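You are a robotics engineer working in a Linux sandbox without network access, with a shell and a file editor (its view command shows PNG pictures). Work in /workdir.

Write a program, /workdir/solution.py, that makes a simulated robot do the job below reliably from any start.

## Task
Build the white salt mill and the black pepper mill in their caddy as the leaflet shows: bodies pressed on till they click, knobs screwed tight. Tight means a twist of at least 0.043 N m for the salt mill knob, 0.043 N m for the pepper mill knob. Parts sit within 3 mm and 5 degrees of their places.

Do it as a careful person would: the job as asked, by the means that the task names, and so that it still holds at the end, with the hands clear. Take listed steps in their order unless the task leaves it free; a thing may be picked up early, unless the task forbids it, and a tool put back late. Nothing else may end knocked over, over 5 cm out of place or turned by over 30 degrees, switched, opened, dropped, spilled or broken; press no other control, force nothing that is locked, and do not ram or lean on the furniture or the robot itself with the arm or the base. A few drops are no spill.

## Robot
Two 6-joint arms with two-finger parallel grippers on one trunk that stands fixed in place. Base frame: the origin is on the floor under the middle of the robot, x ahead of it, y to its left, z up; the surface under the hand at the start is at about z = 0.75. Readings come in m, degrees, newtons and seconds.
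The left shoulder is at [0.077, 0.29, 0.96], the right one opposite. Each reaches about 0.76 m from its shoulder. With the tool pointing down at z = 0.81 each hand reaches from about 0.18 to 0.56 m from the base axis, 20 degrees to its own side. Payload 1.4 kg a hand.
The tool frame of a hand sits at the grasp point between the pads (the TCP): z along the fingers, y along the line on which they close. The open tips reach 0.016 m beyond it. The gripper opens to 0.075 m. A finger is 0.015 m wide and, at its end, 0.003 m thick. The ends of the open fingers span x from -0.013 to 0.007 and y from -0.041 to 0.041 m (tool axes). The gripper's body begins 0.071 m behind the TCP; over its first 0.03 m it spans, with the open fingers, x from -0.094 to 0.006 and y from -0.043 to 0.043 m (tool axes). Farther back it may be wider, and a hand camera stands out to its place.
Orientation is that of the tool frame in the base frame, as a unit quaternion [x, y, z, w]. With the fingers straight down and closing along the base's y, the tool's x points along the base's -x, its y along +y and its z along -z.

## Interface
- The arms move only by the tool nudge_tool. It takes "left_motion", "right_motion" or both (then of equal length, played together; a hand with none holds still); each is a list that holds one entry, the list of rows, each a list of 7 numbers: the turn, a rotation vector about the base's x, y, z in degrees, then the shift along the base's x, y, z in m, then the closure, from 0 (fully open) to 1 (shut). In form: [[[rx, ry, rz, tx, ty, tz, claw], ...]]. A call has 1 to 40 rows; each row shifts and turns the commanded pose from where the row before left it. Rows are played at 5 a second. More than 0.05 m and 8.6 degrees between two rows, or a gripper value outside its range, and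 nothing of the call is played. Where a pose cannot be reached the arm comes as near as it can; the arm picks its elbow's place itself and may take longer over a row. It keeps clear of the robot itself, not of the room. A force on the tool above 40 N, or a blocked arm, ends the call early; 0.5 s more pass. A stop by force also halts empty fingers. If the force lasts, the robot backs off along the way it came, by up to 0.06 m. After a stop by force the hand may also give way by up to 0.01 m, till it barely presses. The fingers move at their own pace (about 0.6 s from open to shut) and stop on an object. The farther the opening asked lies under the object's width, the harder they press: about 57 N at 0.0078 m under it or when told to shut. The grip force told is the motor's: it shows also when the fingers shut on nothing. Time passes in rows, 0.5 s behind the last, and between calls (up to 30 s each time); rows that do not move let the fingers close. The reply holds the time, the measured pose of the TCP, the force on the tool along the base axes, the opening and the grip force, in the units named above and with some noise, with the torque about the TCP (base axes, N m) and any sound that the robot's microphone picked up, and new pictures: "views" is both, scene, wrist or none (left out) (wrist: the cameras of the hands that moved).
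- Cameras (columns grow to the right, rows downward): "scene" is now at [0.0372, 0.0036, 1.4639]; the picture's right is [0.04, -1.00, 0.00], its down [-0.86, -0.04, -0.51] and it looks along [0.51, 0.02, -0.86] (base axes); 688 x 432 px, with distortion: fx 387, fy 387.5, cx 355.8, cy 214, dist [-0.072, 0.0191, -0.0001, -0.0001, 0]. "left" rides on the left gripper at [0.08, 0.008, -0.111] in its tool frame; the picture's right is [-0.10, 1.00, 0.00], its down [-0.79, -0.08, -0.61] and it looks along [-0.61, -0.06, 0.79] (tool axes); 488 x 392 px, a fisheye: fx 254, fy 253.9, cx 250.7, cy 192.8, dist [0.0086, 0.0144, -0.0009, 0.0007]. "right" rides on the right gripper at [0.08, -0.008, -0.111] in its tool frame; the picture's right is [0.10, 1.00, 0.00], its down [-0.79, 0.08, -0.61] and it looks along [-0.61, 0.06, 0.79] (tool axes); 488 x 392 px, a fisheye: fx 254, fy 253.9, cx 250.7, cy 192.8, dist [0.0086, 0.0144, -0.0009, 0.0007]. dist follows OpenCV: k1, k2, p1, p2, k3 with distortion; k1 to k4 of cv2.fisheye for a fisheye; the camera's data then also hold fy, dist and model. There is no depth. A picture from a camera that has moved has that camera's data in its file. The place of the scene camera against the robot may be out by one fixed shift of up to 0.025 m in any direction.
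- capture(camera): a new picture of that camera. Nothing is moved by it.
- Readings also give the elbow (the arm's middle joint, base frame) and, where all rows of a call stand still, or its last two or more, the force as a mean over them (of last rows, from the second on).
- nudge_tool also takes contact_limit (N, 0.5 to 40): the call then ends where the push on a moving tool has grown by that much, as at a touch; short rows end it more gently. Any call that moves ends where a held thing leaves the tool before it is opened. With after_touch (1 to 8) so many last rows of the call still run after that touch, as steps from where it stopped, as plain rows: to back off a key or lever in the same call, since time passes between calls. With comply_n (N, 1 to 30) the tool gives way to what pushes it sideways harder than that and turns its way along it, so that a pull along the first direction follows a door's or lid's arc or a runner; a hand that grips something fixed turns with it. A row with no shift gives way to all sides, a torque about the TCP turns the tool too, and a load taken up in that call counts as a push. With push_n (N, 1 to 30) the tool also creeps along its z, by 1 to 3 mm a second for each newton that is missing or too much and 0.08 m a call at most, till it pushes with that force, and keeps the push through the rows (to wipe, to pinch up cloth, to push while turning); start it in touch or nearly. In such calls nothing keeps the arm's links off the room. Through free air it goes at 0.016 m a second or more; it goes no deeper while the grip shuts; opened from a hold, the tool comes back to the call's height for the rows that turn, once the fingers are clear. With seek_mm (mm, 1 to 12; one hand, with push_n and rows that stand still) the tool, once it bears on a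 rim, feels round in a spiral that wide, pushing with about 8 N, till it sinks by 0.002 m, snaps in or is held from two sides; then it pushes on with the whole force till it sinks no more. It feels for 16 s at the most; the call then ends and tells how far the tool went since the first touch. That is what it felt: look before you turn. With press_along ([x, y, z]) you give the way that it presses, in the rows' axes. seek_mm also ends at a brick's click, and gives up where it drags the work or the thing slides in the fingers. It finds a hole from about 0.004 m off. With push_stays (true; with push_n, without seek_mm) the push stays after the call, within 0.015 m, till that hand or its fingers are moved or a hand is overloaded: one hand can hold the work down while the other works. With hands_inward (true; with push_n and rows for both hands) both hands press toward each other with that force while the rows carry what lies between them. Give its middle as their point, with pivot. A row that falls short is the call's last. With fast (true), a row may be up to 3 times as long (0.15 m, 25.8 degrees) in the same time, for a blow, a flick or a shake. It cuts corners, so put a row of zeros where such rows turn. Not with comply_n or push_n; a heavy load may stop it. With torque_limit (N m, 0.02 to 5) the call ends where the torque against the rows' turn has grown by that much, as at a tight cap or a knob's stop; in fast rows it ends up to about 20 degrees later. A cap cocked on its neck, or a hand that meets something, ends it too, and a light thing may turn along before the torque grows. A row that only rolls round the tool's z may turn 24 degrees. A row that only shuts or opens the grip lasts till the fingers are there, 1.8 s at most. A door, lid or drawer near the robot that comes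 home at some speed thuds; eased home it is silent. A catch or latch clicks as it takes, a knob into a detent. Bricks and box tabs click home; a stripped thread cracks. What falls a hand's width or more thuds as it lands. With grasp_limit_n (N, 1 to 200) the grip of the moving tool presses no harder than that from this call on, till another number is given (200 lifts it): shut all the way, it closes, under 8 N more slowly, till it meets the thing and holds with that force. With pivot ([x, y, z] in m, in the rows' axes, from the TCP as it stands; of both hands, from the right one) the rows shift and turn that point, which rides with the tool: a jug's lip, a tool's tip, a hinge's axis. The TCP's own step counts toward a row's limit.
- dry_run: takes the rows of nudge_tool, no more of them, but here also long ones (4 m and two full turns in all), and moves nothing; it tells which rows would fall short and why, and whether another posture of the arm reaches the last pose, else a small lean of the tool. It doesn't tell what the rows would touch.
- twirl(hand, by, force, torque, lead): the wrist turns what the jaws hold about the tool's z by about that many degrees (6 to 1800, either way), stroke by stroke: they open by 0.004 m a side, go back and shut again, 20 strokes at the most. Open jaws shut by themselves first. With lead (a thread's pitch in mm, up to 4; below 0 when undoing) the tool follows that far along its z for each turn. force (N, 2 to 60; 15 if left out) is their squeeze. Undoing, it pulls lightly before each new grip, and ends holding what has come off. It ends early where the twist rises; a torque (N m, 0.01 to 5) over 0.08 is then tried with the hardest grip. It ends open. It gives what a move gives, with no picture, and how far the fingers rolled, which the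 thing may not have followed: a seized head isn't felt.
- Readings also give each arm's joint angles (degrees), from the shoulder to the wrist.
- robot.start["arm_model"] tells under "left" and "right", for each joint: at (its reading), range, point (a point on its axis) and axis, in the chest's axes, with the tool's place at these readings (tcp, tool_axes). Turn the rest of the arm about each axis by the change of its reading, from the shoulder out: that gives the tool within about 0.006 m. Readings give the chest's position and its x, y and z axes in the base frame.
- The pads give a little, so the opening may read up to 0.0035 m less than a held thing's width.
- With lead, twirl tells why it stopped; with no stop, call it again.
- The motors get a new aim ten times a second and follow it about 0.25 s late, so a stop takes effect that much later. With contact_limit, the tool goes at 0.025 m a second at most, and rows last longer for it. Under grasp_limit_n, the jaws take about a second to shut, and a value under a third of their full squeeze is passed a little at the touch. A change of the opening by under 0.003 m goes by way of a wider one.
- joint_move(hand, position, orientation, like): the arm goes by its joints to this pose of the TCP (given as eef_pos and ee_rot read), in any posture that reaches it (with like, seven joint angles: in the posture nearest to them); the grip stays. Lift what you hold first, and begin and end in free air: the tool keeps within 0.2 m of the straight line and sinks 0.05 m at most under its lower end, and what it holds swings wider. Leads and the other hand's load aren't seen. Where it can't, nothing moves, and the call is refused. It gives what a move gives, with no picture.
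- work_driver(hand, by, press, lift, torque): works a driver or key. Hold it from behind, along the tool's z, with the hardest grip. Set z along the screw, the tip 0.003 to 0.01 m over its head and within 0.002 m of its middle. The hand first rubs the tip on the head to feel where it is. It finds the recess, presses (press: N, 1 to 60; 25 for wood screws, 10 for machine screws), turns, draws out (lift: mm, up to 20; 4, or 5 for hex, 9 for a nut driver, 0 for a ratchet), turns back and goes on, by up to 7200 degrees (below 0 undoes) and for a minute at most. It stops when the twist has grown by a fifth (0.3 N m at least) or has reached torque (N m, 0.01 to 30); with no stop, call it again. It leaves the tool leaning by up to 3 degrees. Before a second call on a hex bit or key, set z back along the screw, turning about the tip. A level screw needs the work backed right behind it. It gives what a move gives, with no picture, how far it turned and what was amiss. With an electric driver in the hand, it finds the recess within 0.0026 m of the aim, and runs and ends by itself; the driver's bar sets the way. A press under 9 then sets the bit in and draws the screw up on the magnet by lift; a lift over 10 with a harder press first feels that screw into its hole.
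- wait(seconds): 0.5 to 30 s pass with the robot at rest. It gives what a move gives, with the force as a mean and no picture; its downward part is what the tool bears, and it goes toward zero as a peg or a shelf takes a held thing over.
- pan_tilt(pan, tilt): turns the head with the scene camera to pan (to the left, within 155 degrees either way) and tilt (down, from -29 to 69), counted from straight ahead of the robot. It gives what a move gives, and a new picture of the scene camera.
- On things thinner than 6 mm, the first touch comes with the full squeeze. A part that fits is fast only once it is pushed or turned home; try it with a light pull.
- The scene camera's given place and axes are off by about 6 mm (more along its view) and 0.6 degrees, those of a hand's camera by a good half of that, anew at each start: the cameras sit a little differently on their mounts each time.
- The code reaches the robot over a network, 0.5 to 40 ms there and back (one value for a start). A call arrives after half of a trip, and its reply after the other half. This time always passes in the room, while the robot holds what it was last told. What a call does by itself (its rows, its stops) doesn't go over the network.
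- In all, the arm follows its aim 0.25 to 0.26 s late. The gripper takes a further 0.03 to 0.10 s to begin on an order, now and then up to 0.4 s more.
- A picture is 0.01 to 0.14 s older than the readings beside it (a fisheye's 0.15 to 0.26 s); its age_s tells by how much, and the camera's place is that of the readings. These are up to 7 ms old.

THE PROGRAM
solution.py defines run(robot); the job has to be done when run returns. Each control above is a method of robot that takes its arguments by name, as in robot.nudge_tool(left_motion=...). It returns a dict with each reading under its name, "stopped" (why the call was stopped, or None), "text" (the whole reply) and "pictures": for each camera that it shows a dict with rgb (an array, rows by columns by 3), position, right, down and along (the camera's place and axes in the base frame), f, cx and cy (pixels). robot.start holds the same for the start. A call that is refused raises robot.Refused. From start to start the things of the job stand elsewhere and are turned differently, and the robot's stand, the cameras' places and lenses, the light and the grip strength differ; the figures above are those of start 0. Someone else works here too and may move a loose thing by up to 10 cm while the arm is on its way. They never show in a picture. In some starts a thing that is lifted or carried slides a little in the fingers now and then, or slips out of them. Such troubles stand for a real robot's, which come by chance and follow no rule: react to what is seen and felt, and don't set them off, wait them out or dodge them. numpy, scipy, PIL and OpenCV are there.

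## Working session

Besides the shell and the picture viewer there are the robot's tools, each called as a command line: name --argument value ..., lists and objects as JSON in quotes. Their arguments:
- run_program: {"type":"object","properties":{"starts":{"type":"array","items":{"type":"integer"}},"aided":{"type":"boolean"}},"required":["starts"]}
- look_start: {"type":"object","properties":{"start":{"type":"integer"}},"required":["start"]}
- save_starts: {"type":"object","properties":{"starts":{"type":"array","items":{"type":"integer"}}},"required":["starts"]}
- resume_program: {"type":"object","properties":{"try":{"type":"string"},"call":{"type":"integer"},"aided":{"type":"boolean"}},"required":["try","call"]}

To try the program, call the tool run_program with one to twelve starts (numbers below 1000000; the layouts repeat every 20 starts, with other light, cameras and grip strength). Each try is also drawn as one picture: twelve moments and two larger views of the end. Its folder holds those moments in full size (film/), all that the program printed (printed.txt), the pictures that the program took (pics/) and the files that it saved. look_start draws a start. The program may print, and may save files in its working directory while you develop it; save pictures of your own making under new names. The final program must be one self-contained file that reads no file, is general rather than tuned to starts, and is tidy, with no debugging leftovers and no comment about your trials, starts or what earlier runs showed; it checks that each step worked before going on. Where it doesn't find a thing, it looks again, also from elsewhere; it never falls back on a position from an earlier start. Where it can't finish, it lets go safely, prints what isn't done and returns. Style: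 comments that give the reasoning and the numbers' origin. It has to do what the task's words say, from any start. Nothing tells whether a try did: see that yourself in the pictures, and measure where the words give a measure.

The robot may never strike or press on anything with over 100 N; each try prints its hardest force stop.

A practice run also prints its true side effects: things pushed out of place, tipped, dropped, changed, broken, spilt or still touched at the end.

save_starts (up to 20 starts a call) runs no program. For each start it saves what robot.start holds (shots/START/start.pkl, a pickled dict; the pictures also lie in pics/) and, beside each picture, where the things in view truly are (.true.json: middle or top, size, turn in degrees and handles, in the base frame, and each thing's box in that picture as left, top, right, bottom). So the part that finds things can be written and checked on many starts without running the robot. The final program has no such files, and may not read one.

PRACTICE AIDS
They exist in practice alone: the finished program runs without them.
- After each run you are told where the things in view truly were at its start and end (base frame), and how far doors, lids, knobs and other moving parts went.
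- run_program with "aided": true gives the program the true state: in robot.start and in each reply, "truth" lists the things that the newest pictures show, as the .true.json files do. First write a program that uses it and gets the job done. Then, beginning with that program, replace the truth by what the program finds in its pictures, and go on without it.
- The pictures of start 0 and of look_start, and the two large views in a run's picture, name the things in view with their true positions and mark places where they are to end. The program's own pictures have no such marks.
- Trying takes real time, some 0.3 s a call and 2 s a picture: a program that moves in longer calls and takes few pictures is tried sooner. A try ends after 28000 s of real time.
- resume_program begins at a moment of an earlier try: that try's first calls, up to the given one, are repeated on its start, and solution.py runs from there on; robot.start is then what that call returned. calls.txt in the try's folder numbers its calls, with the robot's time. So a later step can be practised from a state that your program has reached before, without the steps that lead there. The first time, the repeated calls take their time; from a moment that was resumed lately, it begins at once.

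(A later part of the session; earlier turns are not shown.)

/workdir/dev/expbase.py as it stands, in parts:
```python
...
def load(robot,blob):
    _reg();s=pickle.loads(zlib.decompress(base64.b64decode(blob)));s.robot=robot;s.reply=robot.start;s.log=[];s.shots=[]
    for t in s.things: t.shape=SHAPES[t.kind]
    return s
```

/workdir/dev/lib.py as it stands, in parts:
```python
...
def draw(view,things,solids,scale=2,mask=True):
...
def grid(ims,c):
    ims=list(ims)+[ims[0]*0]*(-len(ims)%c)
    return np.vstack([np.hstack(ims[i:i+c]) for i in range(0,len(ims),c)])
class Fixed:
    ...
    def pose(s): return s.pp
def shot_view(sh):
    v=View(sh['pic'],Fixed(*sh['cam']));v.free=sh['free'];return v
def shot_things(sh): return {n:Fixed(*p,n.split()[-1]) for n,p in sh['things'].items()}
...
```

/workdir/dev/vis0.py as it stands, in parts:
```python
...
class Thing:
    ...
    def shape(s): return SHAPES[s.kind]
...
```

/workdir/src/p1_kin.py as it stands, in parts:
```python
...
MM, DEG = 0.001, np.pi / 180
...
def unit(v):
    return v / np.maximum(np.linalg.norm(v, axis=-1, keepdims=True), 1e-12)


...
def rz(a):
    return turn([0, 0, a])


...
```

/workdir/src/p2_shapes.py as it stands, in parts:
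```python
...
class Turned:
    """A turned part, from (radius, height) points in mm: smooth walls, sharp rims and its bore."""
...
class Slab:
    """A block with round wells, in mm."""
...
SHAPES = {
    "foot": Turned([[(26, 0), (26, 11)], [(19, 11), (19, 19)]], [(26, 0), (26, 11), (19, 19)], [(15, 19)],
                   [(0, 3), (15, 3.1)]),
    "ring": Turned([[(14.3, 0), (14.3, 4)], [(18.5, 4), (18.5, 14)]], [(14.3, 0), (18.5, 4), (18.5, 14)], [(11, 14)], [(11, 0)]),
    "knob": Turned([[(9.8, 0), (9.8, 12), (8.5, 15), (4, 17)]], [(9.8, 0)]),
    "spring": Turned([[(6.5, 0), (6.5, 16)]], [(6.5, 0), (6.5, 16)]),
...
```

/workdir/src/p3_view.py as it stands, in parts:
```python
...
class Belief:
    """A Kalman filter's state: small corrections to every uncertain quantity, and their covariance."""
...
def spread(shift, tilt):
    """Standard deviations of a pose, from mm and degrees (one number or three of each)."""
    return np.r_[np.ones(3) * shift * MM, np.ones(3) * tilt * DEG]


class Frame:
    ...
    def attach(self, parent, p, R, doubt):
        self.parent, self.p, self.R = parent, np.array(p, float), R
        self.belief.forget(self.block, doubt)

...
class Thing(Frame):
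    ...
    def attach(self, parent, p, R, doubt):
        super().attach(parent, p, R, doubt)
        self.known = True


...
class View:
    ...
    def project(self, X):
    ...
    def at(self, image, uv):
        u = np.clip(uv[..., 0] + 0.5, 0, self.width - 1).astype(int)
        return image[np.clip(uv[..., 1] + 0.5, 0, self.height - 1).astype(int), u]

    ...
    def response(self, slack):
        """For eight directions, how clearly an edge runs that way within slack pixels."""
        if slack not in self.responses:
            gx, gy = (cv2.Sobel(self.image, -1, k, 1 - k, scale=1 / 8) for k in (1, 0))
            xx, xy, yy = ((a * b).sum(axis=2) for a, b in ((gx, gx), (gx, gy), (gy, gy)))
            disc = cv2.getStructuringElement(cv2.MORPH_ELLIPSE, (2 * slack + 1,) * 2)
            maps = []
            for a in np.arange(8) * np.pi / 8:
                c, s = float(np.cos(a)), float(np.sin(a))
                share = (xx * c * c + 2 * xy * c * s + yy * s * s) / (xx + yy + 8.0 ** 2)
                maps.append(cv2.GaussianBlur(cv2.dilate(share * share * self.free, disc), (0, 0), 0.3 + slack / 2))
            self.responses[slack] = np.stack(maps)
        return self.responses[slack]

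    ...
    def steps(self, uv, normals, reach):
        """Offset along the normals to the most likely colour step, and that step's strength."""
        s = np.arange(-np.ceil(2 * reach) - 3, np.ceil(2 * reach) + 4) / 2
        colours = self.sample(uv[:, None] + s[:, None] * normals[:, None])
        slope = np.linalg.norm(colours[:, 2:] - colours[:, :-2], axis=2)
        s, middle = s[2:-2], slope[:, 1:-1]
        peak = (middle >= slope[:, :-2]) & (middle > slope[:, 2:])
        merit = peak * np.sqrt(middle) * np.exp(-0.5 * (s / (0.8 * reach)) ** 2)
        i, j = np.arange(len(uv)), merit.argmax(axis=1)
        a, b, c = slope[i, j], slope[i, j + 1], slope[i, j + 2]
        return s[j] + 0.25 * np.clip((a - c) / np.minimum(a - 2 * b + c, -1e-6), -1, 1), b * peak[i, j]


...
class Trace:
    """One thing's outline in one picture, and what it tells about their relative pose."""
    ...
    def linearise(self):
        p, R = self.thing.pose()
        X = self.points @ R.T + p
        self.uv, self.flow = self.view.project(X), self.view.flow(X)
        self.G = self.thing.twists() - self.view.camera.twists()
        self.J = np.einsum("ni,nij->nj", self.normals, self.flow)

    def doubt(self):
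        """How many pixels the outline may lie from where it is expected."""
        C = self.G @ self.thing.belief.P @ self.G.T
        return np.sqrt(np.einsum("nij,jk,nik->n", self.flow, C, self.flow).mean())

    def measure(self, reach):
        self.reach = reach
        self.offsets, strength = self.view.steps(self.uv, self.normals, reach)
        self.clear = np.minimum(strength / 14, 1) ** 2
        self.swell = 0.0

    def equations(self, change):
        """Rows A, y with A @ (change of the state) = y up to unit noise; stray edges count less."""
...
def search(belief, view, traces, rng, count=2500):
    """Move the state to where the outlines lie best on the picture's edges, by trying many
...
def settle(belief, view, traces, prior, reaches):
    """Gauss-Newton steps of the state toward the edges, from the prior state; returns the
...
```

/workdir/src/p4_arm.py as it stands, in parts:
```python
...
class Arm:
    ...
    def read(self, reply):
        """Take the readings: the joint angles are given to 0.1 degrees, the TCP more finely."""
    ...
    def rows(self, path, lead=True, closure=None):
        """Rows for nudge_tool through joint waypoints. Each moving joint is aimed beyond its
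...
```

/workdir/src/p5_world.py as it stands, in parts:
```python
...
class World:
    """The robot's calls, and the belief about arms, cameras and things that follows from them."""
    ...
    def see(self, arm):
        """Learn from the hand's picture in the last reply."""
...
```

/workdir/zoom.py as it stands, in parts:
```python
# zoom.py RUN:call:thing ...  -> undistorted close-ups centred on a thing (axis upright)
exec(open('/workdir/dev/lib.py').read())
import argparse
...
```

```bash
cd /workdir; export OMP_NUM_THREADS=1; cat > dev/replay3.py <<'E'
# replays the 003 logs with true places and stores shots.pkl there
exec(open('/workdir/dev/lib.py').read())
st=int(sys.argv[1])
L=pickle.load(open(f'runs/003_start{st}/log.pkl','rb'))
class R0: start=pickle.load(open(f'shots/{st}/start.pkl','rb'))
w=World(R0);T={}
for hh,p,R,r in L:
    for t in r.get('truth',[]): T[(t['name'],tuple(t['centre']))]=t
for t in T.values():
    k=t['name'].split()[-1]
    if k in SHAPES and 'juicer' not in t['name'] and 'drive' not in t['name']:
        m=t['name'].split()[0]
        if k=='spring': m='pepper' if any(u.kind=='spring' for u in w.things) else 'salt'
        th=Thing(w.belief,k,None if k in('caddy','holder') else m);th.true=np.array([*t['centre'][:2],t['foot_top_z'][0]])
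        th.attach(None,th.true,rz(t['yaw']*DEG),spread(np.array([.3,.3,0]),np.array([0,0,.3 if k in('caddy','holder') else 0])));w.things.append(th)
for rep in range(2):
  shots=[];S=[]
  for i,(hh,p,R,r) in enumerate(L):
    if hh=='scene': continue
    w.reply=r
    for a in w.arms.values(): a.read(r)
    if hh in r.get('pictures',{}):
        a=w.arms[hh];s=w.see(a);S+=[(t.name,v) for t,v in s.items()]
        shots.append(dict(call=i,hand=hh,pic=r['pictures'][hh],cam=a.camera.pose(),tool=a.pose(),opening=a.opening,things={t.name:t.pose() for t in w.things},free=w.view.free))
print({n:round(np.median([v for k,v in S if k==n]),2) for n in dict(S)})
print(np.array([t.pose()[0]-t.true for t in w.things])[:,:2].T*1000)
pickle.dump(shots,open(f'runs/003_start{st}/shots.pkl','wb'))
E
python3 dev/replay3.py 3 & python3 dev/replay3.py 4; wait; python3 dev/replay3.py 12
cat > tmp/near.py <<'E'
exec(open('/workdir/dev/lib.py').read())
for name in sys.argv[1:]:
  name=name.replace('_',' ');out=[]
  for f in sorted(glob.glob('runs/*/shots.pkl')):
    for sh in pickle.load(open(f,'rb')):
        if name in sh['things']:
            t=shot_things(sh)[name];v=shot_view(sh);p,R=t.pose();c=p+R[:,2]*t.shape.height/2
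            if v.at(v.free,v.project(c))[0]: out.append((np.linalg.norm(c-v.p),f.split('/')[1],sh['call'],np.degrees(np.arcsin(unit(v.p-c)@R[:,2]))))
  print(name,' '.join('%s:%d(d%.0f,e%.0f)'%(r,c,d*1000,e) for d,r,c,e in sorted(out)[:14]))
E
python3 tmp/near.py salt_foot salt_ring salt_shaft pepper_shaft caddy holder salt_knob pepper_knob pepper_head pepper_ring pepper_body
```

```text
{'caddy': np.float64(0.84), 'salt spring': np.float64(0.74), 'pepper foot': np.float64(0.84), 'pepper ring': np.float64(0.89), 'pepper head': np.float64(0.8), 'salt knob': np.float64(0.74), 'pepper body': np.float64(0.73), 'pepper knob': np.float64(0.96), 'holder': np.float64(0.85), 'salt foot': np.float64(0.82), 'salt shaft': np.float64(0.88), 'salt head': np.float64(0.78), 'pepper shaft': np.float64(0.9), 'pepper spring': np.float64(0.81), 'salt body': np.float64(0.71), 'salt ring': np.float64(0.87)}
[[ 0.44 -0.23  0.03 -0.32 -0.13  0.99  0.23  0.08 -0.78 -0.28  0.77  0.06  0.03 -0.3   0.19 -0.72]
 [ 0.54 -0.45  0.2  -0.65 -0.1  -0.42 -0.06  0.19  0.5   0.2  -0.15 -0.18  0.03  0.06  0.18  0.12]]
{'caddy': np.float64(0.77), 'salt foot': np.float64(0.81), 'salt shaft': np.float64(0.87), 'salt spring': np.float64(0.72), 'salt head': np.float64(0.65), 'pepper shaft': np.float64(0.87), 'pepper ring': np.float64(0.86), 'pepper spring': np.float64(0.7), 'pepper head': np.float64(0.73), 'salt body': np.float64(0.63), 'salt knob': np.float64(0.71), 'pepper body': np.float64(0.81), 'holder': np.float64(0.86), 'salt ring': np.float64(0.84), 'pepper knob': np.float64(0.91), 'pepper foot': np.float64(0.7)}
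[[ 0.29  0.26  0.03  0.31 -0.23  0.09 -0.4   0.21  0.21 -0.18 -0.24 -0.21 -0.08  0.17 -0.18 -0.05]
 [-0.32  0.22  0.08  0.36  0.23 -0.69  0.18 -0.54  0.43 -0.14 -0.02  0.41 -0.14 -0.28 -0.1   0.32]]
{'caddy': np.float64(0.79), 'pepper foot': np.float64(0.76), 'pepper ring': np.float64(0.91), 'pepper spring': np.float64(0.63), 'pepper head': np.float64(0.73), 'salt body': np.float64(0.61), 'pepper body': np.float64(0.69), 'salt shaft': np.float64(0.86), 'salt ring': np.float64(0.86), 'salt spring': np.float64(0.74), 'salt head': np.float64(0.76), 'pepper shaft': np.float64(0.85), 'salt knob': np.float64(0.81), 'pepper knob': np.float64(0.94), 'holder': np.float64(0.82), 'salt foot': np.float64(0.76)}
[[-0.01 -0.07  0.14 -0.13 -0.03  0.86  0.35 -0.53 -0.55 -0.03  0.02  0.31  0.21  0.49 -0.35 -0.7 ]
 [ 0.21  0.16 -0.24  0.23 -0.14 -0.65  0.25 -0.34  0.57  0.6  -0.04 -0.21 -0.21 -0.22 -0.1   0.14]]
salt foot 008_start0:45(d107,e-5) 008_start0:53(d107,e-75) 008_start0:49(d110,e-39) 007_start4:40(d141,e55) 007_start4:41(d141,e55) 007_start4:52(d141,e55) 007_start4:42(d141,e55) 007_start4:47(d141,e55) 007_start4:35(d143,e55) 008_start0:41(d146,e58) 008_start0:57(d146,e58) 008_start0:38(d152,e56) 007_start4:54(d179,e62) 008_start0:60(d181,e65)
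salt ring 008_start0:78(d109,e-71) 008_start0:74(d111,e-37) 008_start0:70(d112,e-3) 008_start0:82(d143,e58) 008_start0:66(d143,e58) 008_start0:62(d150,e57) 008_start0:139(d162,e50) 008_start0:85(d177,e66) 008_start0:159(d178,e54) 008_start0:143(d183,e55) 008_start0:61(d190,e64) 008_start0:162(d194,e57) 008_start0:138(d200,e59) 008_start0:13(d216,e57)
salt shaft 007_start4:57(d141,e47) 007_start4:103(d152,e40) 007_start4:88(d154,e41) 007_start4:87(d154,e41) 007_start4:89(d154,e40) 007_start4:94(d154,e40) 007_start4:101(d154,e40) 008_start0:167(d156,e36) 008_start0:164(d157,e38) 007_start4:82(d158,e43) 007_start4:62(d158,e53) 007_start4:56(d181,e57) 007_start4:104(d185,e52) 008_start0:163(d193,e51)
pepper shaft 007_start4:103(d135,e49) 007_start4:101(d139,e50) 007_start4:94(d151,e53) 007_start4:78(d153,e39) 007_start4:89(d154,e54) 007_start4:62(d154,e42) 007_start4:69(d154,e41) 007_start4:76(d154,e41) 007_start4:63(d154,e42) 007_start4:64(d154,e41) 007_start4:57(d155,e42) 007_start4:88(d171,e59) 007_start4:104(d174,e60) 007_start4:79(d185,e51)
caddy 007_start4:52(d150,e67) 007_start4:47(d150,e67) 007_start4:42(d156,e68) 007_start4:41(d171,e72) 007_start4:54(d192,e72) 007_start4:103(d201,e63) 007_start4:101(d205,e64) 007_start4:32(d213,e58) 007_start4:94(d220,e65) 007_start4:78(d220,e51) 007_start4:76(d222,e52) 007_start4:89(d223,e66) 008_start0:87(d237,e33) 007_start4:69(d240,e53)
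holder 007_start4:57(d195,e59) 008_start0:164(d212,e49) 007_start4:62(d215,e62) 007_start4:82(d216,e52) 007_start4:35(d219,e33) 007_start4:40(d230,e38) 008_start0:167(d230,e53) 007_start4:87(d232,e55) 007_start4:52(d234,e37) 007_start4:47(d234,e37) 007_start4:42(d239,e38) 007_start4:56(d239,e64) 007_start4:41(d249,e42) 007_start4:34(d253,e45)
salt knob 008_start0:126(d103,e-37) 008_start0:122(d105,e-3) 008_start0:130(d108,e-73) 008_start0:118(d145,e56) 008_start0:134(d146,e56) 008_start0:113(d149,e57) 007_start4:35(d166,e45) 007_start4:52(d171,e55) 007_start4:47(d171,e55) 008_start0:137(d174,e64) 007_start4:42(d176,e56) 008_start0:139(d181,e43) 007_start4:40(d182,e50) 008_start0:112(d189,e64)
pepper knob 007_start4:12(d271,e41) 007_start4:10(d279,e69) 008_start0:10(d309,e57) 003_start4:86(d329,e79) 003_start12:72(d337,e50) 003_start4:87(d354,e81) 003_start4:78(d355,e62) 008_start0:9(d358,e58) 003_start3:86(d362,e63) 003_start4:85(d366,e82) 008_start0:87(d369,e21) 008_start0:8(d369,e60) 008_start0:108(d372,e23) 008_start0:92(d375,e23)
pepper head 003_start3:26(d247,e82) 003_start3:24(d249,e82) 003_start3:25(d253,e82) 003_start3:23(d256,e66) 003_start3:15(d286,e69) 003_start3:16(d286,e77) 003_start3:17(d296,e73) 003_start3:18(d299,e71) 003_start3:20(d299,e71) 003_start3:22(d301,e72) 003_start12:76(d306,e78) 003_start3:12(d308,e59) 003_start12:81(d309,e60) 007_start4:10(d309,e55)
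pepper ring 003_start12:72(d300,e60) 003_start3:75(d316,e56) 007_start4:10(d316,e56) 006_start4:10(d317,e56) 003_start3:74(d330,e60) 003_start12:86(d335,e79) 003_start3:77(d342,e63) 003_start12:76(d343,e64) 003_start4:86(d345,e70) 003_start3:65(d346,e75) 003_start12:81(d347,e54) 003_start12:79(d354,e54) 003_start3:67(d356,e62) 003_start3:69(d357,e62)
pepper body 007_start4:57(d222,e36) 007_start4:62(d237,e40) 007_start4:56(d255,e44) 003_start12:81(d257,e71) 003_start12:79(d265,e70) 007_start4:82(d265,e30) 003_start12:83(d270,e70) 003_start4:72(d273,e54) 007_start4:87(d276,e33) 007_start4:103(d278,e31) 007_start4:101(d279,e32) 007_start4:94(d290,e35) 007_start4:89(d292,e35) 007_start4:81(d292,e40)
```

```bash
cd /workdir; export OMP_NUM_THREADS=1; python3 zoom.py 008:41,38:salt_foot 008:62:salt_ring 007:32,41:caddy 008:164:holder -n 420; cp tmp/a.png tmp/b.png;  python3 zoom.py 008:167,163:salt_shaft 007:87,88:salt_shaft 007:69,79:pepper_shaft -z 18 -w 50 -n 420
```

```text
(no output)
```

View /workdir/tmp/b.png

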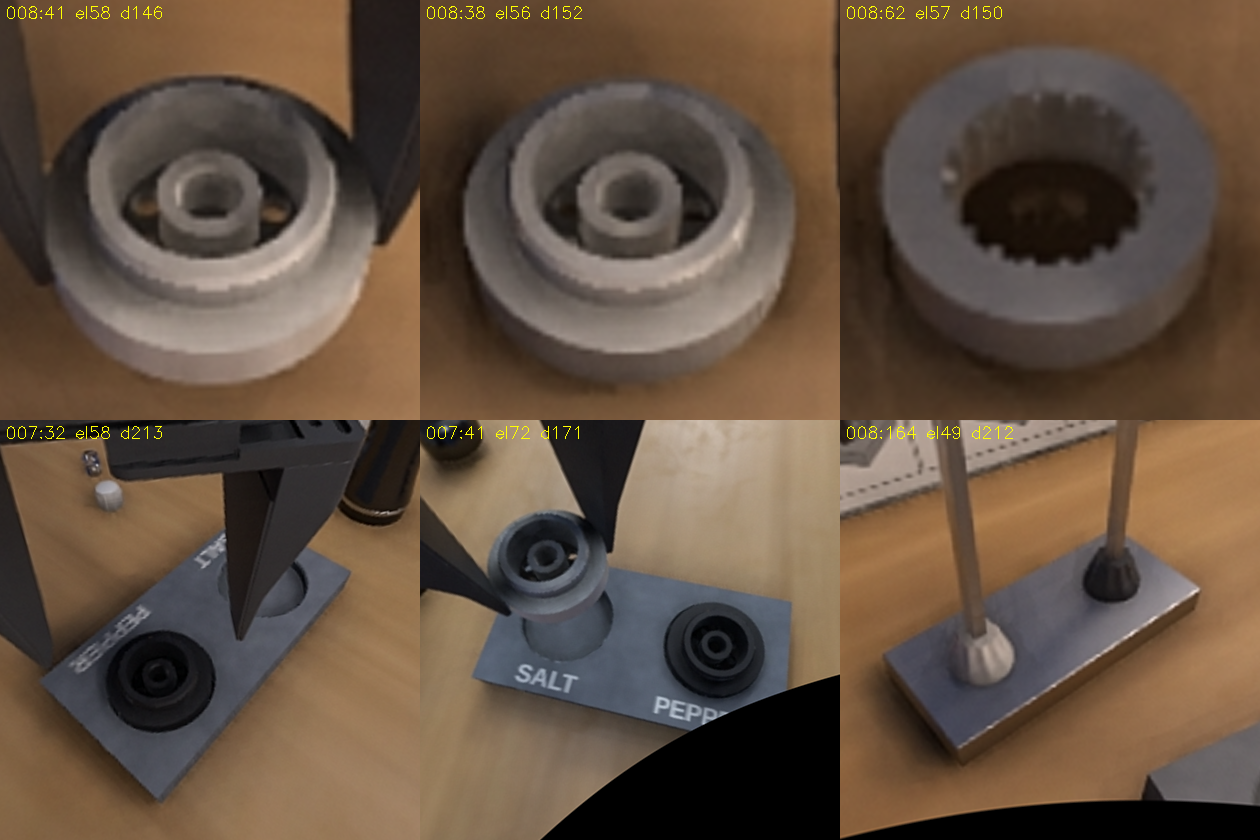

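View /workdir/tmp/a.png

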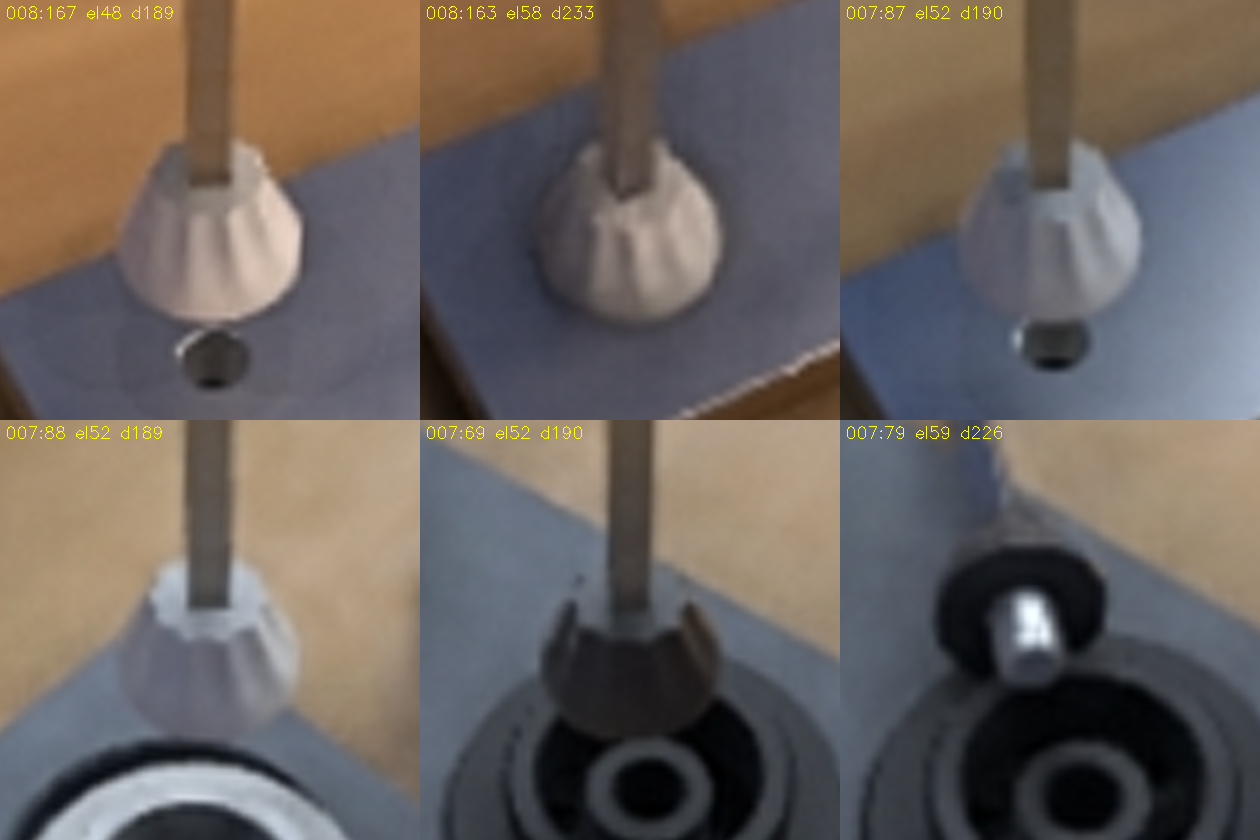

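```bash
cd /workdir; export OMP_NUM_THREADS=1; python3 - <<'E'
s=open('src/p3_view.py').read()
s=s.replace('''        return s[j] + 0.25 * np.clip((a - c) / np.minimum(a - 2 * b + c, -1e-6), -1, 1), b * peak[i, j]''','''        strength = b * peak[i, j] / (4 + 0.08 * colours[i, j + 2].mean(axis=1))
        return s[j] + 0.25 * np.clip((a - c) / np.minimum(a - 2 * b + c, -1e-6), -1, 1), strength''')
s=s.replace("np.minimum(strength / 14, 1) ** 2","np.minimum(strength, 1) ** 2")
s=s.replace("share = (xx * c * c + 2 * xy * c * s + yy * s * s) / (xx + yy + 8.0 ** 2)","share = (xx * c * c + 2 * xy * c * s + yy * s * s) / (xx + yy + faint ** 2)")
s=s.replace("""            maps = []
""","""            maps, faint = [], 3 + 0.045 * self.image.mean(axis=2)
""")
open('src/p3_view.py','w').write(s)
E
cat > dev/ba.py <<'E'
exec(open('/workdir/dev/lib.py').read())
M={
'foot':(dict(R=(26,0),zc=(1,.5),zs=(12,1),rc=(18.3,1),zb=(16,1),rb=(18.9,1),rt=(17.5,1),H=(19,0),ri=(15.2,1),ro=(7.3,1),zB=(14,2),rh=(4.4,1)),
  lambda p:Turned([[(p.R,p.zc),(p.R,p.zs)],[(p.rc,p.zs),(p.rc,p.zb-.5)],[(p.rb,p.zb),(p.rt,p.H)]],[(p.R,p.zc),(p.R,p.zs),(p.rb,p.zb),(p.rt,p.H),(p.ro,p.zB)],[(p.ri,p.H),(p.rh,p.zB)],[(0,p.zB-.7),(15,p.zB-.6)])),
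'ring':(dict(rs=(14.3,1),zs=(4,1),R=(18.5,.3),H=(14,0),ri=(11.6,1)),
  lambda p:Turned([[(p.rs,0),(p.rs,p.zs)],[(p.R,p.zs),(p.R,p.H)]],[(p.rs,0),(p.R,p.zs),(p.R,p.H)],[(p.ri,p.H)],[(11,0)])),
'knob':(dict(r0=(9.5,1),r1=(9.8,.5),r2=(9.8,.5),r3=(8.5,1),r4=(4,2)),
  lambda p:Turned([[(p.r0,0),(p.r1,4),(p.r2,12),(p.r3,15),(p.r4,17)]],[(p.r0,0)])),
'spring':(dict(R=(6.5,.5),z0=(0,1),H=(16,1)),lambda p:Turned([[(p.R,p.z0),(p.R,p.H)]],[(p.R,p.z0),(p.R,p.H)])),
'head':(dict(rs=(13.2,1),zs=(6,1),r0=(22,1),z1=(9,1),r1=(24,.2),r2=(23.7,1),r3=(21.5,1),r4=(17,1),r5=(12,2),r6=(7,2)),
  lambda p:Turned([[(p.rs,0),(p.rs,p.zs)],[(p.r0,p.zs),(p.r1,p.z1)],[(p.r1,p.z1),(p.r2,15),(p.r3,23),(p.r4,29),(p.r5,32.5),(p.r6,34)]],[(p.rs,0),(p.r0,p.zs)])),
'body':(dict(r0=(26,0),r1=(26,.3),r2=(25,1),r3=(23,1),r4=(21,1),r5=(19,1),r6=(19.2,1),r7=(20.7,1),r8=(22,1),ri=(14,1)),
  lambda p:Turned([[(p.r0,0),(p.r1,10),(p.r2,18),(p.r3,27),(p.r4,36),(p.r5,50),(p.r6,63),(p.r7,76),(p.r8,88)]],[(p.r0,0),(p.r8,88)],[(p.ri,88)],[(14,0)])),
'shaft':(dict(rp=(3.4,1),z0=(10,1),R=(11,.2),z1=(24,2),r1=(7,1),rr=(3,1),z2=(122,2),rt=(2.5,.5)),
  lambda p:Turned([[(p.rp,0),(p.rp,p.z0)],[(p.R,p.z0),(p.r1,p.z1)],[(p.rr,p.z1),(p.rr,p.z2)],[(p.rt,p.z2),(p.rt,134)]],[(p.R,p.z0),(p.r1,p.z1),(p.rt,134)])),
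'caddy':(dict(a=(168.3,.3),b=(84.3,.3),h=(18.1,.3),wx=(42,1),wy=(4,1),r=(27,1)),lambda p:Slab((p.a,p.b,p.h),[(-p.wx,p.wy),(p.wx,p.wy)],p.r,7.5)),
'holder':(dict(a=(110.3,.3),b=(48.3,.3),h=(12.1,.3)),lambda p:Slab((p.a,p.b,p.h))),
}
from types import SimpleNamespace as NS
kind=sys.argv[1];spec,make=M[kind];names=[k for k,v in spec.items() if v[1]>0];P={k:v[0] for k,v in spec.items()}
BAD={'007':lambda c,n:c>10 and not(c in(12,13,18,19,34,35,40,41) and n.endswith('foot') or c in(56,57,62,63,64,81,82,87,88,89) and n.endswith('shaft'))}
S=[]
for f in sorted(glob.glob('runs/*/shots.pkl')):
    run=f.split('/')[1][:3]
    if run in('004','005','006'): continue
    for sh in pickle.load(open(f,'rb')):
        v=None
        for n,pose in sh['things'].items():
            if n.split()[-1]!=kind or BAD.get(run,lambda c,n:0)(sh['call'],n): continue
            if v is None: v=shot_view(sh)
            if 'other' in sh:
                v.free=np.pad(np.ones((v.height-8,v.width-8),np.uint8),4);y,x=np.ogrid[:v.height,:v.width];v.free[np.hypot(x-v.K[0,2],y-v.K[1,2])>1.06*v.K[0,0]]=0
            b=Belief();t=Thing(b,kind);loose='other' in sh;t.attach(None,*pose,spread(4 if loose else 1,2 if loose else .4));v.camera.twists=lambda:np.zeros((6,6))
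            d=np.linalg.norm(pose[0]-v.p)
            if d>.42 or not v.at(v.free,v.project(pose[0]+pose[1][:,2]*.008))[0]: continue
            S.append(NS(v=v,t=t,b=b,P0=b.P.copy(),others=[(SHAPES[m.split()[-1]],*q) for m,q in sh['things'].items() if m!=n],tag=f'{run}:{sh["call"]}',white=n.startswith('salt'),d=d))
def shift(shape,new,X):
    if isinstance(shape,Slab):
        i=np.array([np.argmin(np.linalg.norm(shape.rows[:,:3]-x,axis=1)) for x in X]);return new.rows[i,:3]-X
    r=np.hypot(X[:,0],X[:,1]);rz_=np.c_[r,X[:,2]];D=np.zeros((len(X),2))
    w=np.vstack(shape.walls);i=np.linalg.norm(rz_[:,None]-w[:,:2],axis=2).argmin(1)
    w2=np.vstack([np.array([np.interp(np.linspace(0,1,len(a)),np.linspace(0,1,len(b)),b[:,k]) for k in range(4)]).T if len(a)!=len(b) else b for a,b in zip(shape.walls,new.walls)])
    D=((w2[i,:2]-w[i,:2])*w[i,2:]).sum(1)[:,None]*w[i,2:]
    for a,b in zip(shape.rims,new.rims):
        k=np.linalg.norm(rz_-a[0,[0,2]],axis=1)<1e-7;D[k]=b[0,[0,2]]-a[0,[0,2]]
    return np.c_[X[:,:2]/r[:,None]*D[:,:1],D[:,1]]
rng=np.random.default_rng(0)
for it in range(5):
    shape=make(NS(**P));alts=[make(NS(**{**P,k:P[k]+.01})) for k in names];n=len(names)
    H=np.diag([1/spec[k][1]**2 for k in names]+[1/.3**2]*2);g=np.r_[[(spec[k][0]-P[k])/spec[k][1]**2 for k in names],0,0];sup=[];used=0
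    for s in S:
        s.t.shape=shape;tr=lambda:Trace(s.v,s.t,s.others+[(shape,*s.t.pose())]);t=tr()
        if len(t.points)<20: s.sup=0;continue
        t.linearise()
        if it==0 and t.doubt()>2: search(s.b,s.v,[t],rng);t=tr()
        if len(t.points)<20: s.sup=0;continue
        settle(s.b,s.v,[t],np.zeros(6),(3,2,1.5) if it==0 else(1.5,));t.linearise();t.measure(2 if it<2 else 1.5);t.equations(np.zeros(6));t.equations(np.zeros(6));s.sup=t.support;sup.append(t.support)
        if t.support<.4: continue
        R=s.t.pose()[1];miss=t.offsets-t.swell;w=np.sqrt(t.clear/(1+(miss/.6)**2)**1.5)/.6
        Js=np.stack([np.einsum('nj,nj->n',t.J[:,:3],shift(shape,a,t.points)@R.T)/.01 for a in alts],1)
        one=np.ones(len(w));Js=np.c_[Js,one*s.white,one*(not s.white)];Jn=np.c_[t.J@t.G,one]
        A=np.c_[Js,Jn]*w[:,None];N=A.T@A;y=A.T@(t.offsets*w);m=n+2
        pr=np.diag(np.r_[1/np.diag(s.P0),1/.15**2]);N[m:,m:]+=pr;y[m:]-=pr@np.r_[s.b.x,0]
        K=N[:m,m:]@np.linalg.inv(N[m:,m:]);k=.3 if s.d>.22 else 1;H+=k*(N[:m,:m]-K@N[m:,:m]);g+=k*(y[:m]-K@y[m:]);used+=1
    d=np.linalg.solve(H,g);sd=np.sqrt(np.diag(np.linalg.inv(H)))
    for k,x in zip(names,d): P[k]+=x*1.3
    if it in(0,4): print(kind,used,len(S),'sup %.2f'%np.median(sup),' '.join('%s=%.2f(%.2f)'%(k,P[k],e) for k,e in zip(names,sd)),'swell',d[-2:])
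S.sort(key=lambda s:s.d);print([(s.tag,round(s.sup,2)) for s in S[:12]])
ims=[]
for s in S[:12]:
    im=draw(s.v,[s.t],s.others+[(shape,*s.t.pose())],4,False);p,R=s.t.pose();c=(s.v.project(p+R[:,2]*shape.height/2)[0]*4).astype(int);h=int(1.3*max(shape.radius,shape.height/2)/s.d*254*4)
    im=np.pad(im,((h,h),(h,h),(0,0)))[c[1]:c[1]+2*h,c[0]:c[0]+2*h];im=cv2.resize(im,(340,340),interpolation=cv2.INTER_AREA);cv2.putText(im,s.tag,(5,18),0,.55,(0,255,255),1);ims.append(im)
cv2.imwrite(f'tmp/ba_{kind}.png',grid(ims,4))
E
(for k in foot knob head shaft; do python3 dev/ba.py $k; done) > tmp/o1.txt 2>&1 & (for k in ring spring body caddy holder; do python3 dev/ba.py $k; done) > tmp/o2.txt 2>&1; wait; cat tmp/o1.txt tmp/o2.txt | sed 's/np.float64//g'
```

```text
foot 93 94 sup 0.73 zc=0.99(0.07) zs=11.86(0.04) rc=18.30(1.00) zb=16.80(0.07) rb=18.80(0.02) rt=17.99(0.03) ri=14.79(0.04) ro=8.13(0.04) zB=13.75(0.06) rh=4.22(0.04) swell [ 0.05 -0.03]
foot 93 94 sup 0.85 zc=1.02(0.06) zs=11.82(0.04) rc=18.98(0.09) zb=17.04(0.05) rb=18.72(0.02) rt=18.01(0.02) ri=14.82(0.04) ro=8.08(0.02) zB=13.90(0.04) rh=4.57(0.04) swell [ 0.02 -0.02]
[('008:53', (0.98)), ('008:49', (0.62)), ('008:45', (0.56)), ('007:40', (0.77)), ('007:41', (0.78)), ('007:35', (0.76)), ('008:41', (0.82)), ('008:57', (0.82)), ('007:19', (0.81)), ('007:18', (0.81)), ('008:38', (0.83)), ('007:13', (0.83))]
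knob 104 115 sup 0.85 r0=9.51(0.08) r1=9.97(0.07) r2=9.80(0.08) r3=8.66(0.15) r4=5.71(1.30) swell [-0.18 -0.36]
knob 102 115 sup 0.87 r0=9.42(0.10) r1=10.02(0.09) r2=9.74(0.11) r3=8.59(0.16) r4=5.78(0.73) swell [-0.13 -0.33]
[('008:126', (0.82)), ('008:130', (0.76)), ('008:122', (0.65)), ('008:118', (0.9)), ('008:134', (0.91)), ('008:113', (0.82)), ('008:137', (0.82)), ('008:139', (0.72)), ('008:112', (0.83)), ('008:159', (0.74)), ('008:143', (0.84)), ('008:162', (0.68))]
head 119 128 sup 0.86 rs=13.33(0.08) zs=6.15(0.06) r0=22.43(0.11) z1=9.00(0.18) r1=24.26(0.10) r2=24.19(0.10) r3=22.52(0.14) r4=18.97(0.23) r5=12.00(0.43) r6=6.64(1.91) swell [ 0.01 -0.33]
head 123 128 sup 0.88 rs=13.33(0.08) zs=5.91(0.06) r0=22.73(0.10) z1=9.13(0.39) r1=23.85(0.12) r2=24.22(0.10) r3=22.64(0.11) r4=19.36(0.19) r5=11.03(1.26) r6=7.06(1.93) swell [-0.19 -0.42]
[('008:104', (0.68)), ('008:100', (0.65)), ('008:96', (0.73)), ('008:108', (0.86)), ('008:92', (0.9)), ('008:87', (0.88)), ('008:111', (0.87)), ('008:86', (0.87)), ('008:139', (0.9)), ('008:159', (0.88)), ('008:143', (0.91)), ('008:162', (0.91))]
shaft 118 128 sup 0.85 rp=3.40(1.00) z0=10.31(0.18) R=10.89(0.07) z1=24.14(0.17) r1=6.66(0.07) rr=2.79(0.05) z2=122.00(2.00) rt=2.33(0.05) swell [0.02 0.04]
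shaft 118 128 sup 0.86 rp=3.40(1.00) z0=10.49(0.18) R=10.93(0.07) z1=24.10(0.17) r1=6.48(0.07) rr=2.74(0.05) z2=122.00(2.00) rt=2.18(0.05) swell [0.1  0.11]
[('007:57', (0.78)), ('008:167', (0.86)), ('007:89', (0.86)), ('007:88', (0.83)), ('007:87', (0.74)), ('007:64', (0.9)), ('008:164', (0.7)), ('007:63', (0.87)), ('007:62', (0.85)), ('007:57', (0.73)), ('007:82', (0.67)), ('007:89', (0.17))]
ring 78 80 sup 0.91 rs=14.07(0.07) zs=4.02(0.05) R=18.47(0.06) ri=11.50(0.06) swell [-0.02 -0.  ]
ring 78 80 sup 0.91 rs=13.89(0.06) zs=4.15(0.04) R=18.49(0.06) ri=11.50(0.06) swell [-0.05 -0.01]
[('008:78', (0.76)), ('008:74', (0.64)), ('008:70', (0.77)), ('008:82', (0.84)), ('008:66', (0.85)), ('008:62', (0.86)), ('008:139', (0.93)), ('008:85', (0.87)), ('008:159', (0.92)), ('008:143', (0.89)), ('008:61', (0.89)), ('008:162', (0.89))]
spring 94 104 sup 0.74 R=6.30(0.07) z0=0.16(0.28) H=15.83(0.26) swell [-0.13 -0.08]
spring 89 104 sup 0.77 R=6.24(0.07) z0=0.23(0.29) H=15.75(0.27) swell [-0.1  -0.07]
[('008:155', (0.66)), ('008:151', (0.68)), ('008:147', (0.77)), ('008:143', (0.66)), ('008:159', (0.78)), ('008:139', (0.66)), ('008:113', (0.75)), ('008:134', (0.79)), ('008:118', (0.77)), ('008:87', (0.76)), ('008:137', (0.78)), ('008:162', (0.8))]
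body 118 120 sup 0.72 r1=26.10(0.04) r2=25.09(0.06) r3=22.88(0.08) r4=21.07(0.07) r5=19.65(0.08) r6=20.00(0.10) r7=21.02(0.09) r8=22.85(0.04) ri=14.49(0.04) swell [0.05 0.02]
body 118 120 sup 0.83 r1=26.04(0.04) r2=25.01(0.06) r3=22.53(0.08) r4=20.72(0.07) r5=19.96(0.05) r6=20.91(0.04) r7=22.42(0.08) r8=22.93(0.03) ri=14.54(0.04) swell [ 0.05 -0.04]
[('008:25', (0.89)), ('008:29', (0.95)), ('008:21', (0.89)), ('008:62', (0.83)), ('008:82', (0.79)), ('008:66', (0.79)), ('008:33', (0.73)), ('008:17', (0.76)), ('008:85', (0.79)), ('008:13', (0.77)), ('008:61', (0.8)), ('008:36', (0.79))]
Traceback (most recent call last):
  File "/workdir/dev/ba.py", line 72, in <module>
    im=np.pad(im,((h,h),(h,h),(0,0)))[c[1]:c[1]+2*h,c[0]:c[0]+2*h];im=cv2.resize(im,(340,340),interpolation=cv2.INTER_AREA);cv2.putText(im,s.tag,(5,18),0,.55,(0,255,255),1);ims.append(im)
                                                                      ~~~~~~~~~~^^^^^^^^^^^^^^^^^^^^^^^^^^^^^^^^^^^^^^^^^^^
cv2.error: OpenCV(4.12.0) /io/opencv/modules/imgproc/src/resize.cpp:4208: error: (-215:Assertion failed) !ssize.empty() in function 'resize'

caddy 67 67 sup 0.82 a=168.11(0.17) b=83.47(0.15) h=16.11(0.10) wx=42.96(0.05) wy=4.03(0.04) r=27.70(0.09) swell [0.   0.18]
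caddy 67 67 sup 0.90 a=168.08(0.16) b=83.46(0.14) h=15.91(0.07) wx=43.08(0.04) wy=4.00(0.04) r=27.73(0.08) swell [0.   0.26]
[('008:87', (0.91)), ('008:108', (0.92)), ('008:92', (0.94)), ('008:111', (0.92)), ('008:86', (0.93)), ('003:16', (0.91)), ('003:72', (0.9)), ('007:5', (0.78)), ('007:9', (0.86)), ('003:15', (0.97)), ('003:3', (0.88)), ('003:66', (0.85))]
holder 53 55 sup 0.87 a=110.13(0.20) b=48.02(0.19) h=11.25(0.09) swell [ 0.   -0.02]
holder 53 55 sup 0.90 a=110.14(0.20) b=48.08(0.19) h=11.20(0.08) swell [ 0.   -0.01]
[('008:164', (0.95)), ('008:167', (0.9)), ('008:163', (0.93)), ('008:86', (0.86)), ('003:26', (0.89)), ('003:24', (0.19)), ('003:25', (0.25)), ('003:73', (0.93)), ('003:11', (0.75)), ('003:72', (0.95)), ('007:6', (0.89)), ('003:3', (0.91))]
```

```bash
cd /workdir; python3 - <<'E'
import cv2,numpy as np
a=[cv2.imread(f'tmp/ba_{k}.png') for k in('foot','head','knob','body')]
cv2.imwrite('tmp/a.png',np.vstack([np.hstack([a[0][340:680,:680],a[0][680:,680:]])]+[np.hstack([x[:340,:1020],x[340:680,340:680]]) for x in a[1:]]))
E
```

```text
[ WARN:0@0.190] global loadsave.cpp:275 findDecoder imread_('tmp/ba_body.png'): can't open/read file: check file path/integrity
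Traceback (most recent call last):
  File "<stdin>", line 3, in <module>
TypeError: 'NoneType' object is not subscriptable
```

View /workdir/tmp/a.png

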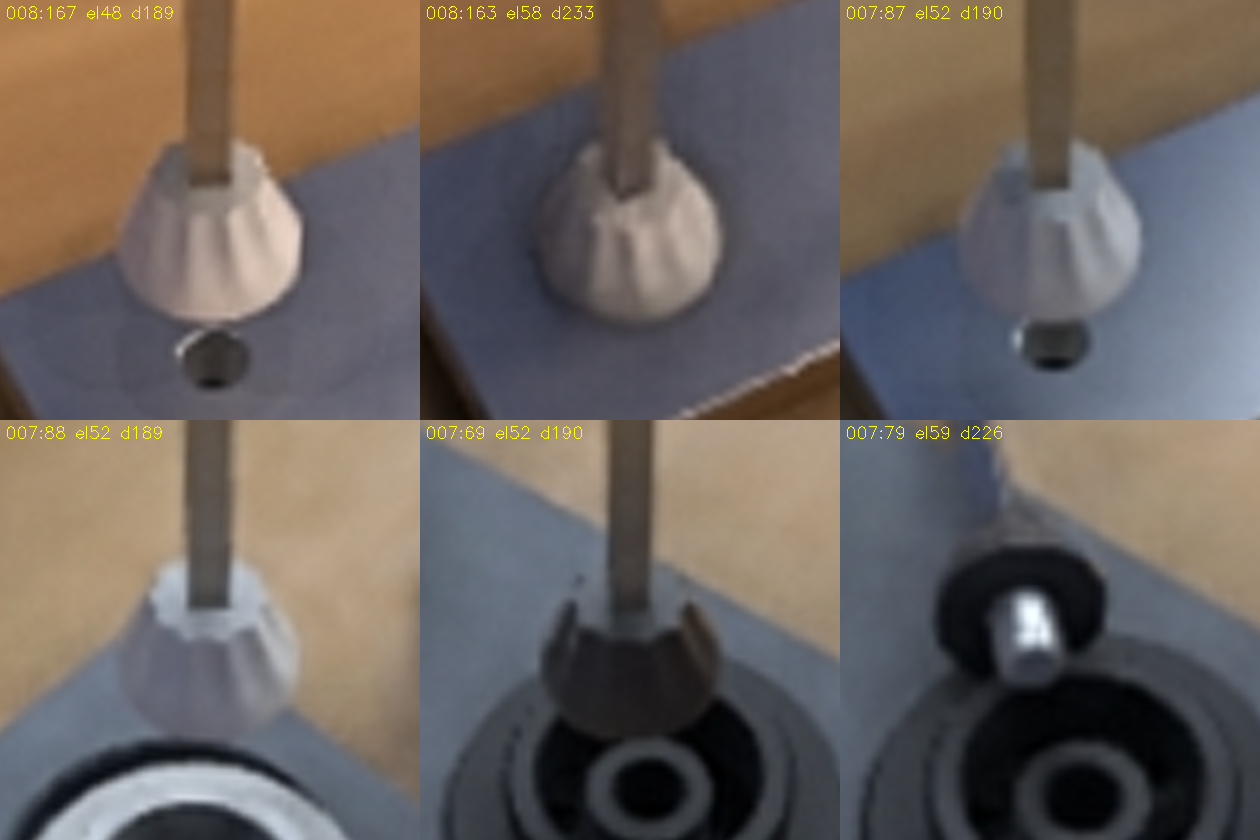

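```bash
cd /workdir; export OMP_NUM_THREADS=1; python3 - <<'E'
s=open('dev/ba.py').read()
s=s.replace("im=np.pad(im,((h,h),(h,h),(0,0)))[c[1]:c[1]+2*h,c[0]:c[0]+2*h]","im=cv2.getRectSubPix(im,(2*h,2*h),(float(c[0]),float(c[1])))")
s=s.replace("r1=(26,.3),r2=(25,1),r3=(23,1),r4=(21,1),r5=(19,1),r6=(19.2,1),r7=(20.7,1),r8=(22,1),ri=(14,1)","r1=(26,.3),r2=(25,1),r3=(22.5,1),r4=(20.7,1),r5=(20,1),r6=(20.9,1),r7=(22.4,1),r8=(23,1),ri=(14.5,1)")
s=s.replace("r0=(22,1),z1=(9,1),r1=(24,.2),r2=(23.7,1),r3=(21.5,1),r4=(17,1),r5=(12,2),r6=(7,2)","r0=(22.7,1),z1=(9,1),r1=(23.8,.2),r2=(24,.1),r3=(22.5,1),r4=(19,1),r5=(13,2),r6=(8,2)")
open('dev/ba.py','w').write(s)
E
python3 dev/ba.py body | cut -c1-250 & python3 dev/ba.py head| cut -c1-250; wait
python3 - <<'E'
import cv2,numpy as np
a=[cv2.imread(f'tmp/ba_{k}.png') for k in('foot','head','knob','body')]
cv2.imwrite('tmp/a.png',np.vstack([np.hstack([a[0][340:680,:680],a[0][680:,680:]])]+[np.hstack([x[:340,:1020],x[340:680,340:680]]) for x in a[1:]]))
E
```

```text
head 123 128 sup 0.90 rs=13.33(0.07) zs=5.94(0.06) r0=22.88(0.09) z1=8.61(0.43) r1=23.71(0.13) r2=24.14(0.07) r3=22.59(0.10) r4=19.14(0.16) r5=11.42(0.58) r6=8.25(1.91) swell [-0.15 -0.38]
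head 123 128 sup 0.87 rs=13.55(0.06) zs=6.00(0.06) r0=23.17(0.08) z1=8.85(0.67) r1=23.78(0.14) r2=24.17(0.07) r3=22.53(0.09) r4=18.89(0.16) r5=10.79(0.92) r6=8.52(1.20) swell [-0.18 -0.42]
[('008:104', np.float64(0.72)), ('008:100', np.float64(0.62)), ('008:96', np.float64(0.75)), ('008:108', np.float64(0.86)), ('008:92', np.float64(0.88)), ('008:87', np.float64(0.88)), ('008:111', np.float64(0.91)), ('008:86', np.float64(0.91)), ('008
body 118 120 sup 0.84 r1=26.02(0.05) r2=25.01(0.05) r3=22.51(0.08) r4=20.72(0.07) r5=20.00(0.04) r6=20.86(0.04) r7=22.79(0.06) r8=22.98(0.03) ri=14.49(0.04) swell [ 0.02 -0.07]
body 118 120 sup 0.83 r1=26.04(0.04) r2=25.02(0.05) r3=22.52(0.08) r4=20.70(0.07) r5=20.01(0.04) r6=20.83(0.04) r7=22.84(0.04) r8=22.98(0.03) ri=14.50(0.04) swell [ 0.02 -0.07]
[('008:25', np.float64(0.88)), ('008:29', np.float64(0.94)), ('008:21', np.float64(0.88)), ('008:62', np.float64(0.88)), ('008:82', np.float64(0.83)), ('008:66', np.float64(0.83)), ('008:33', np.float64(0.74)), ('008:17', np.float64(0.75)), ('008:85'
```

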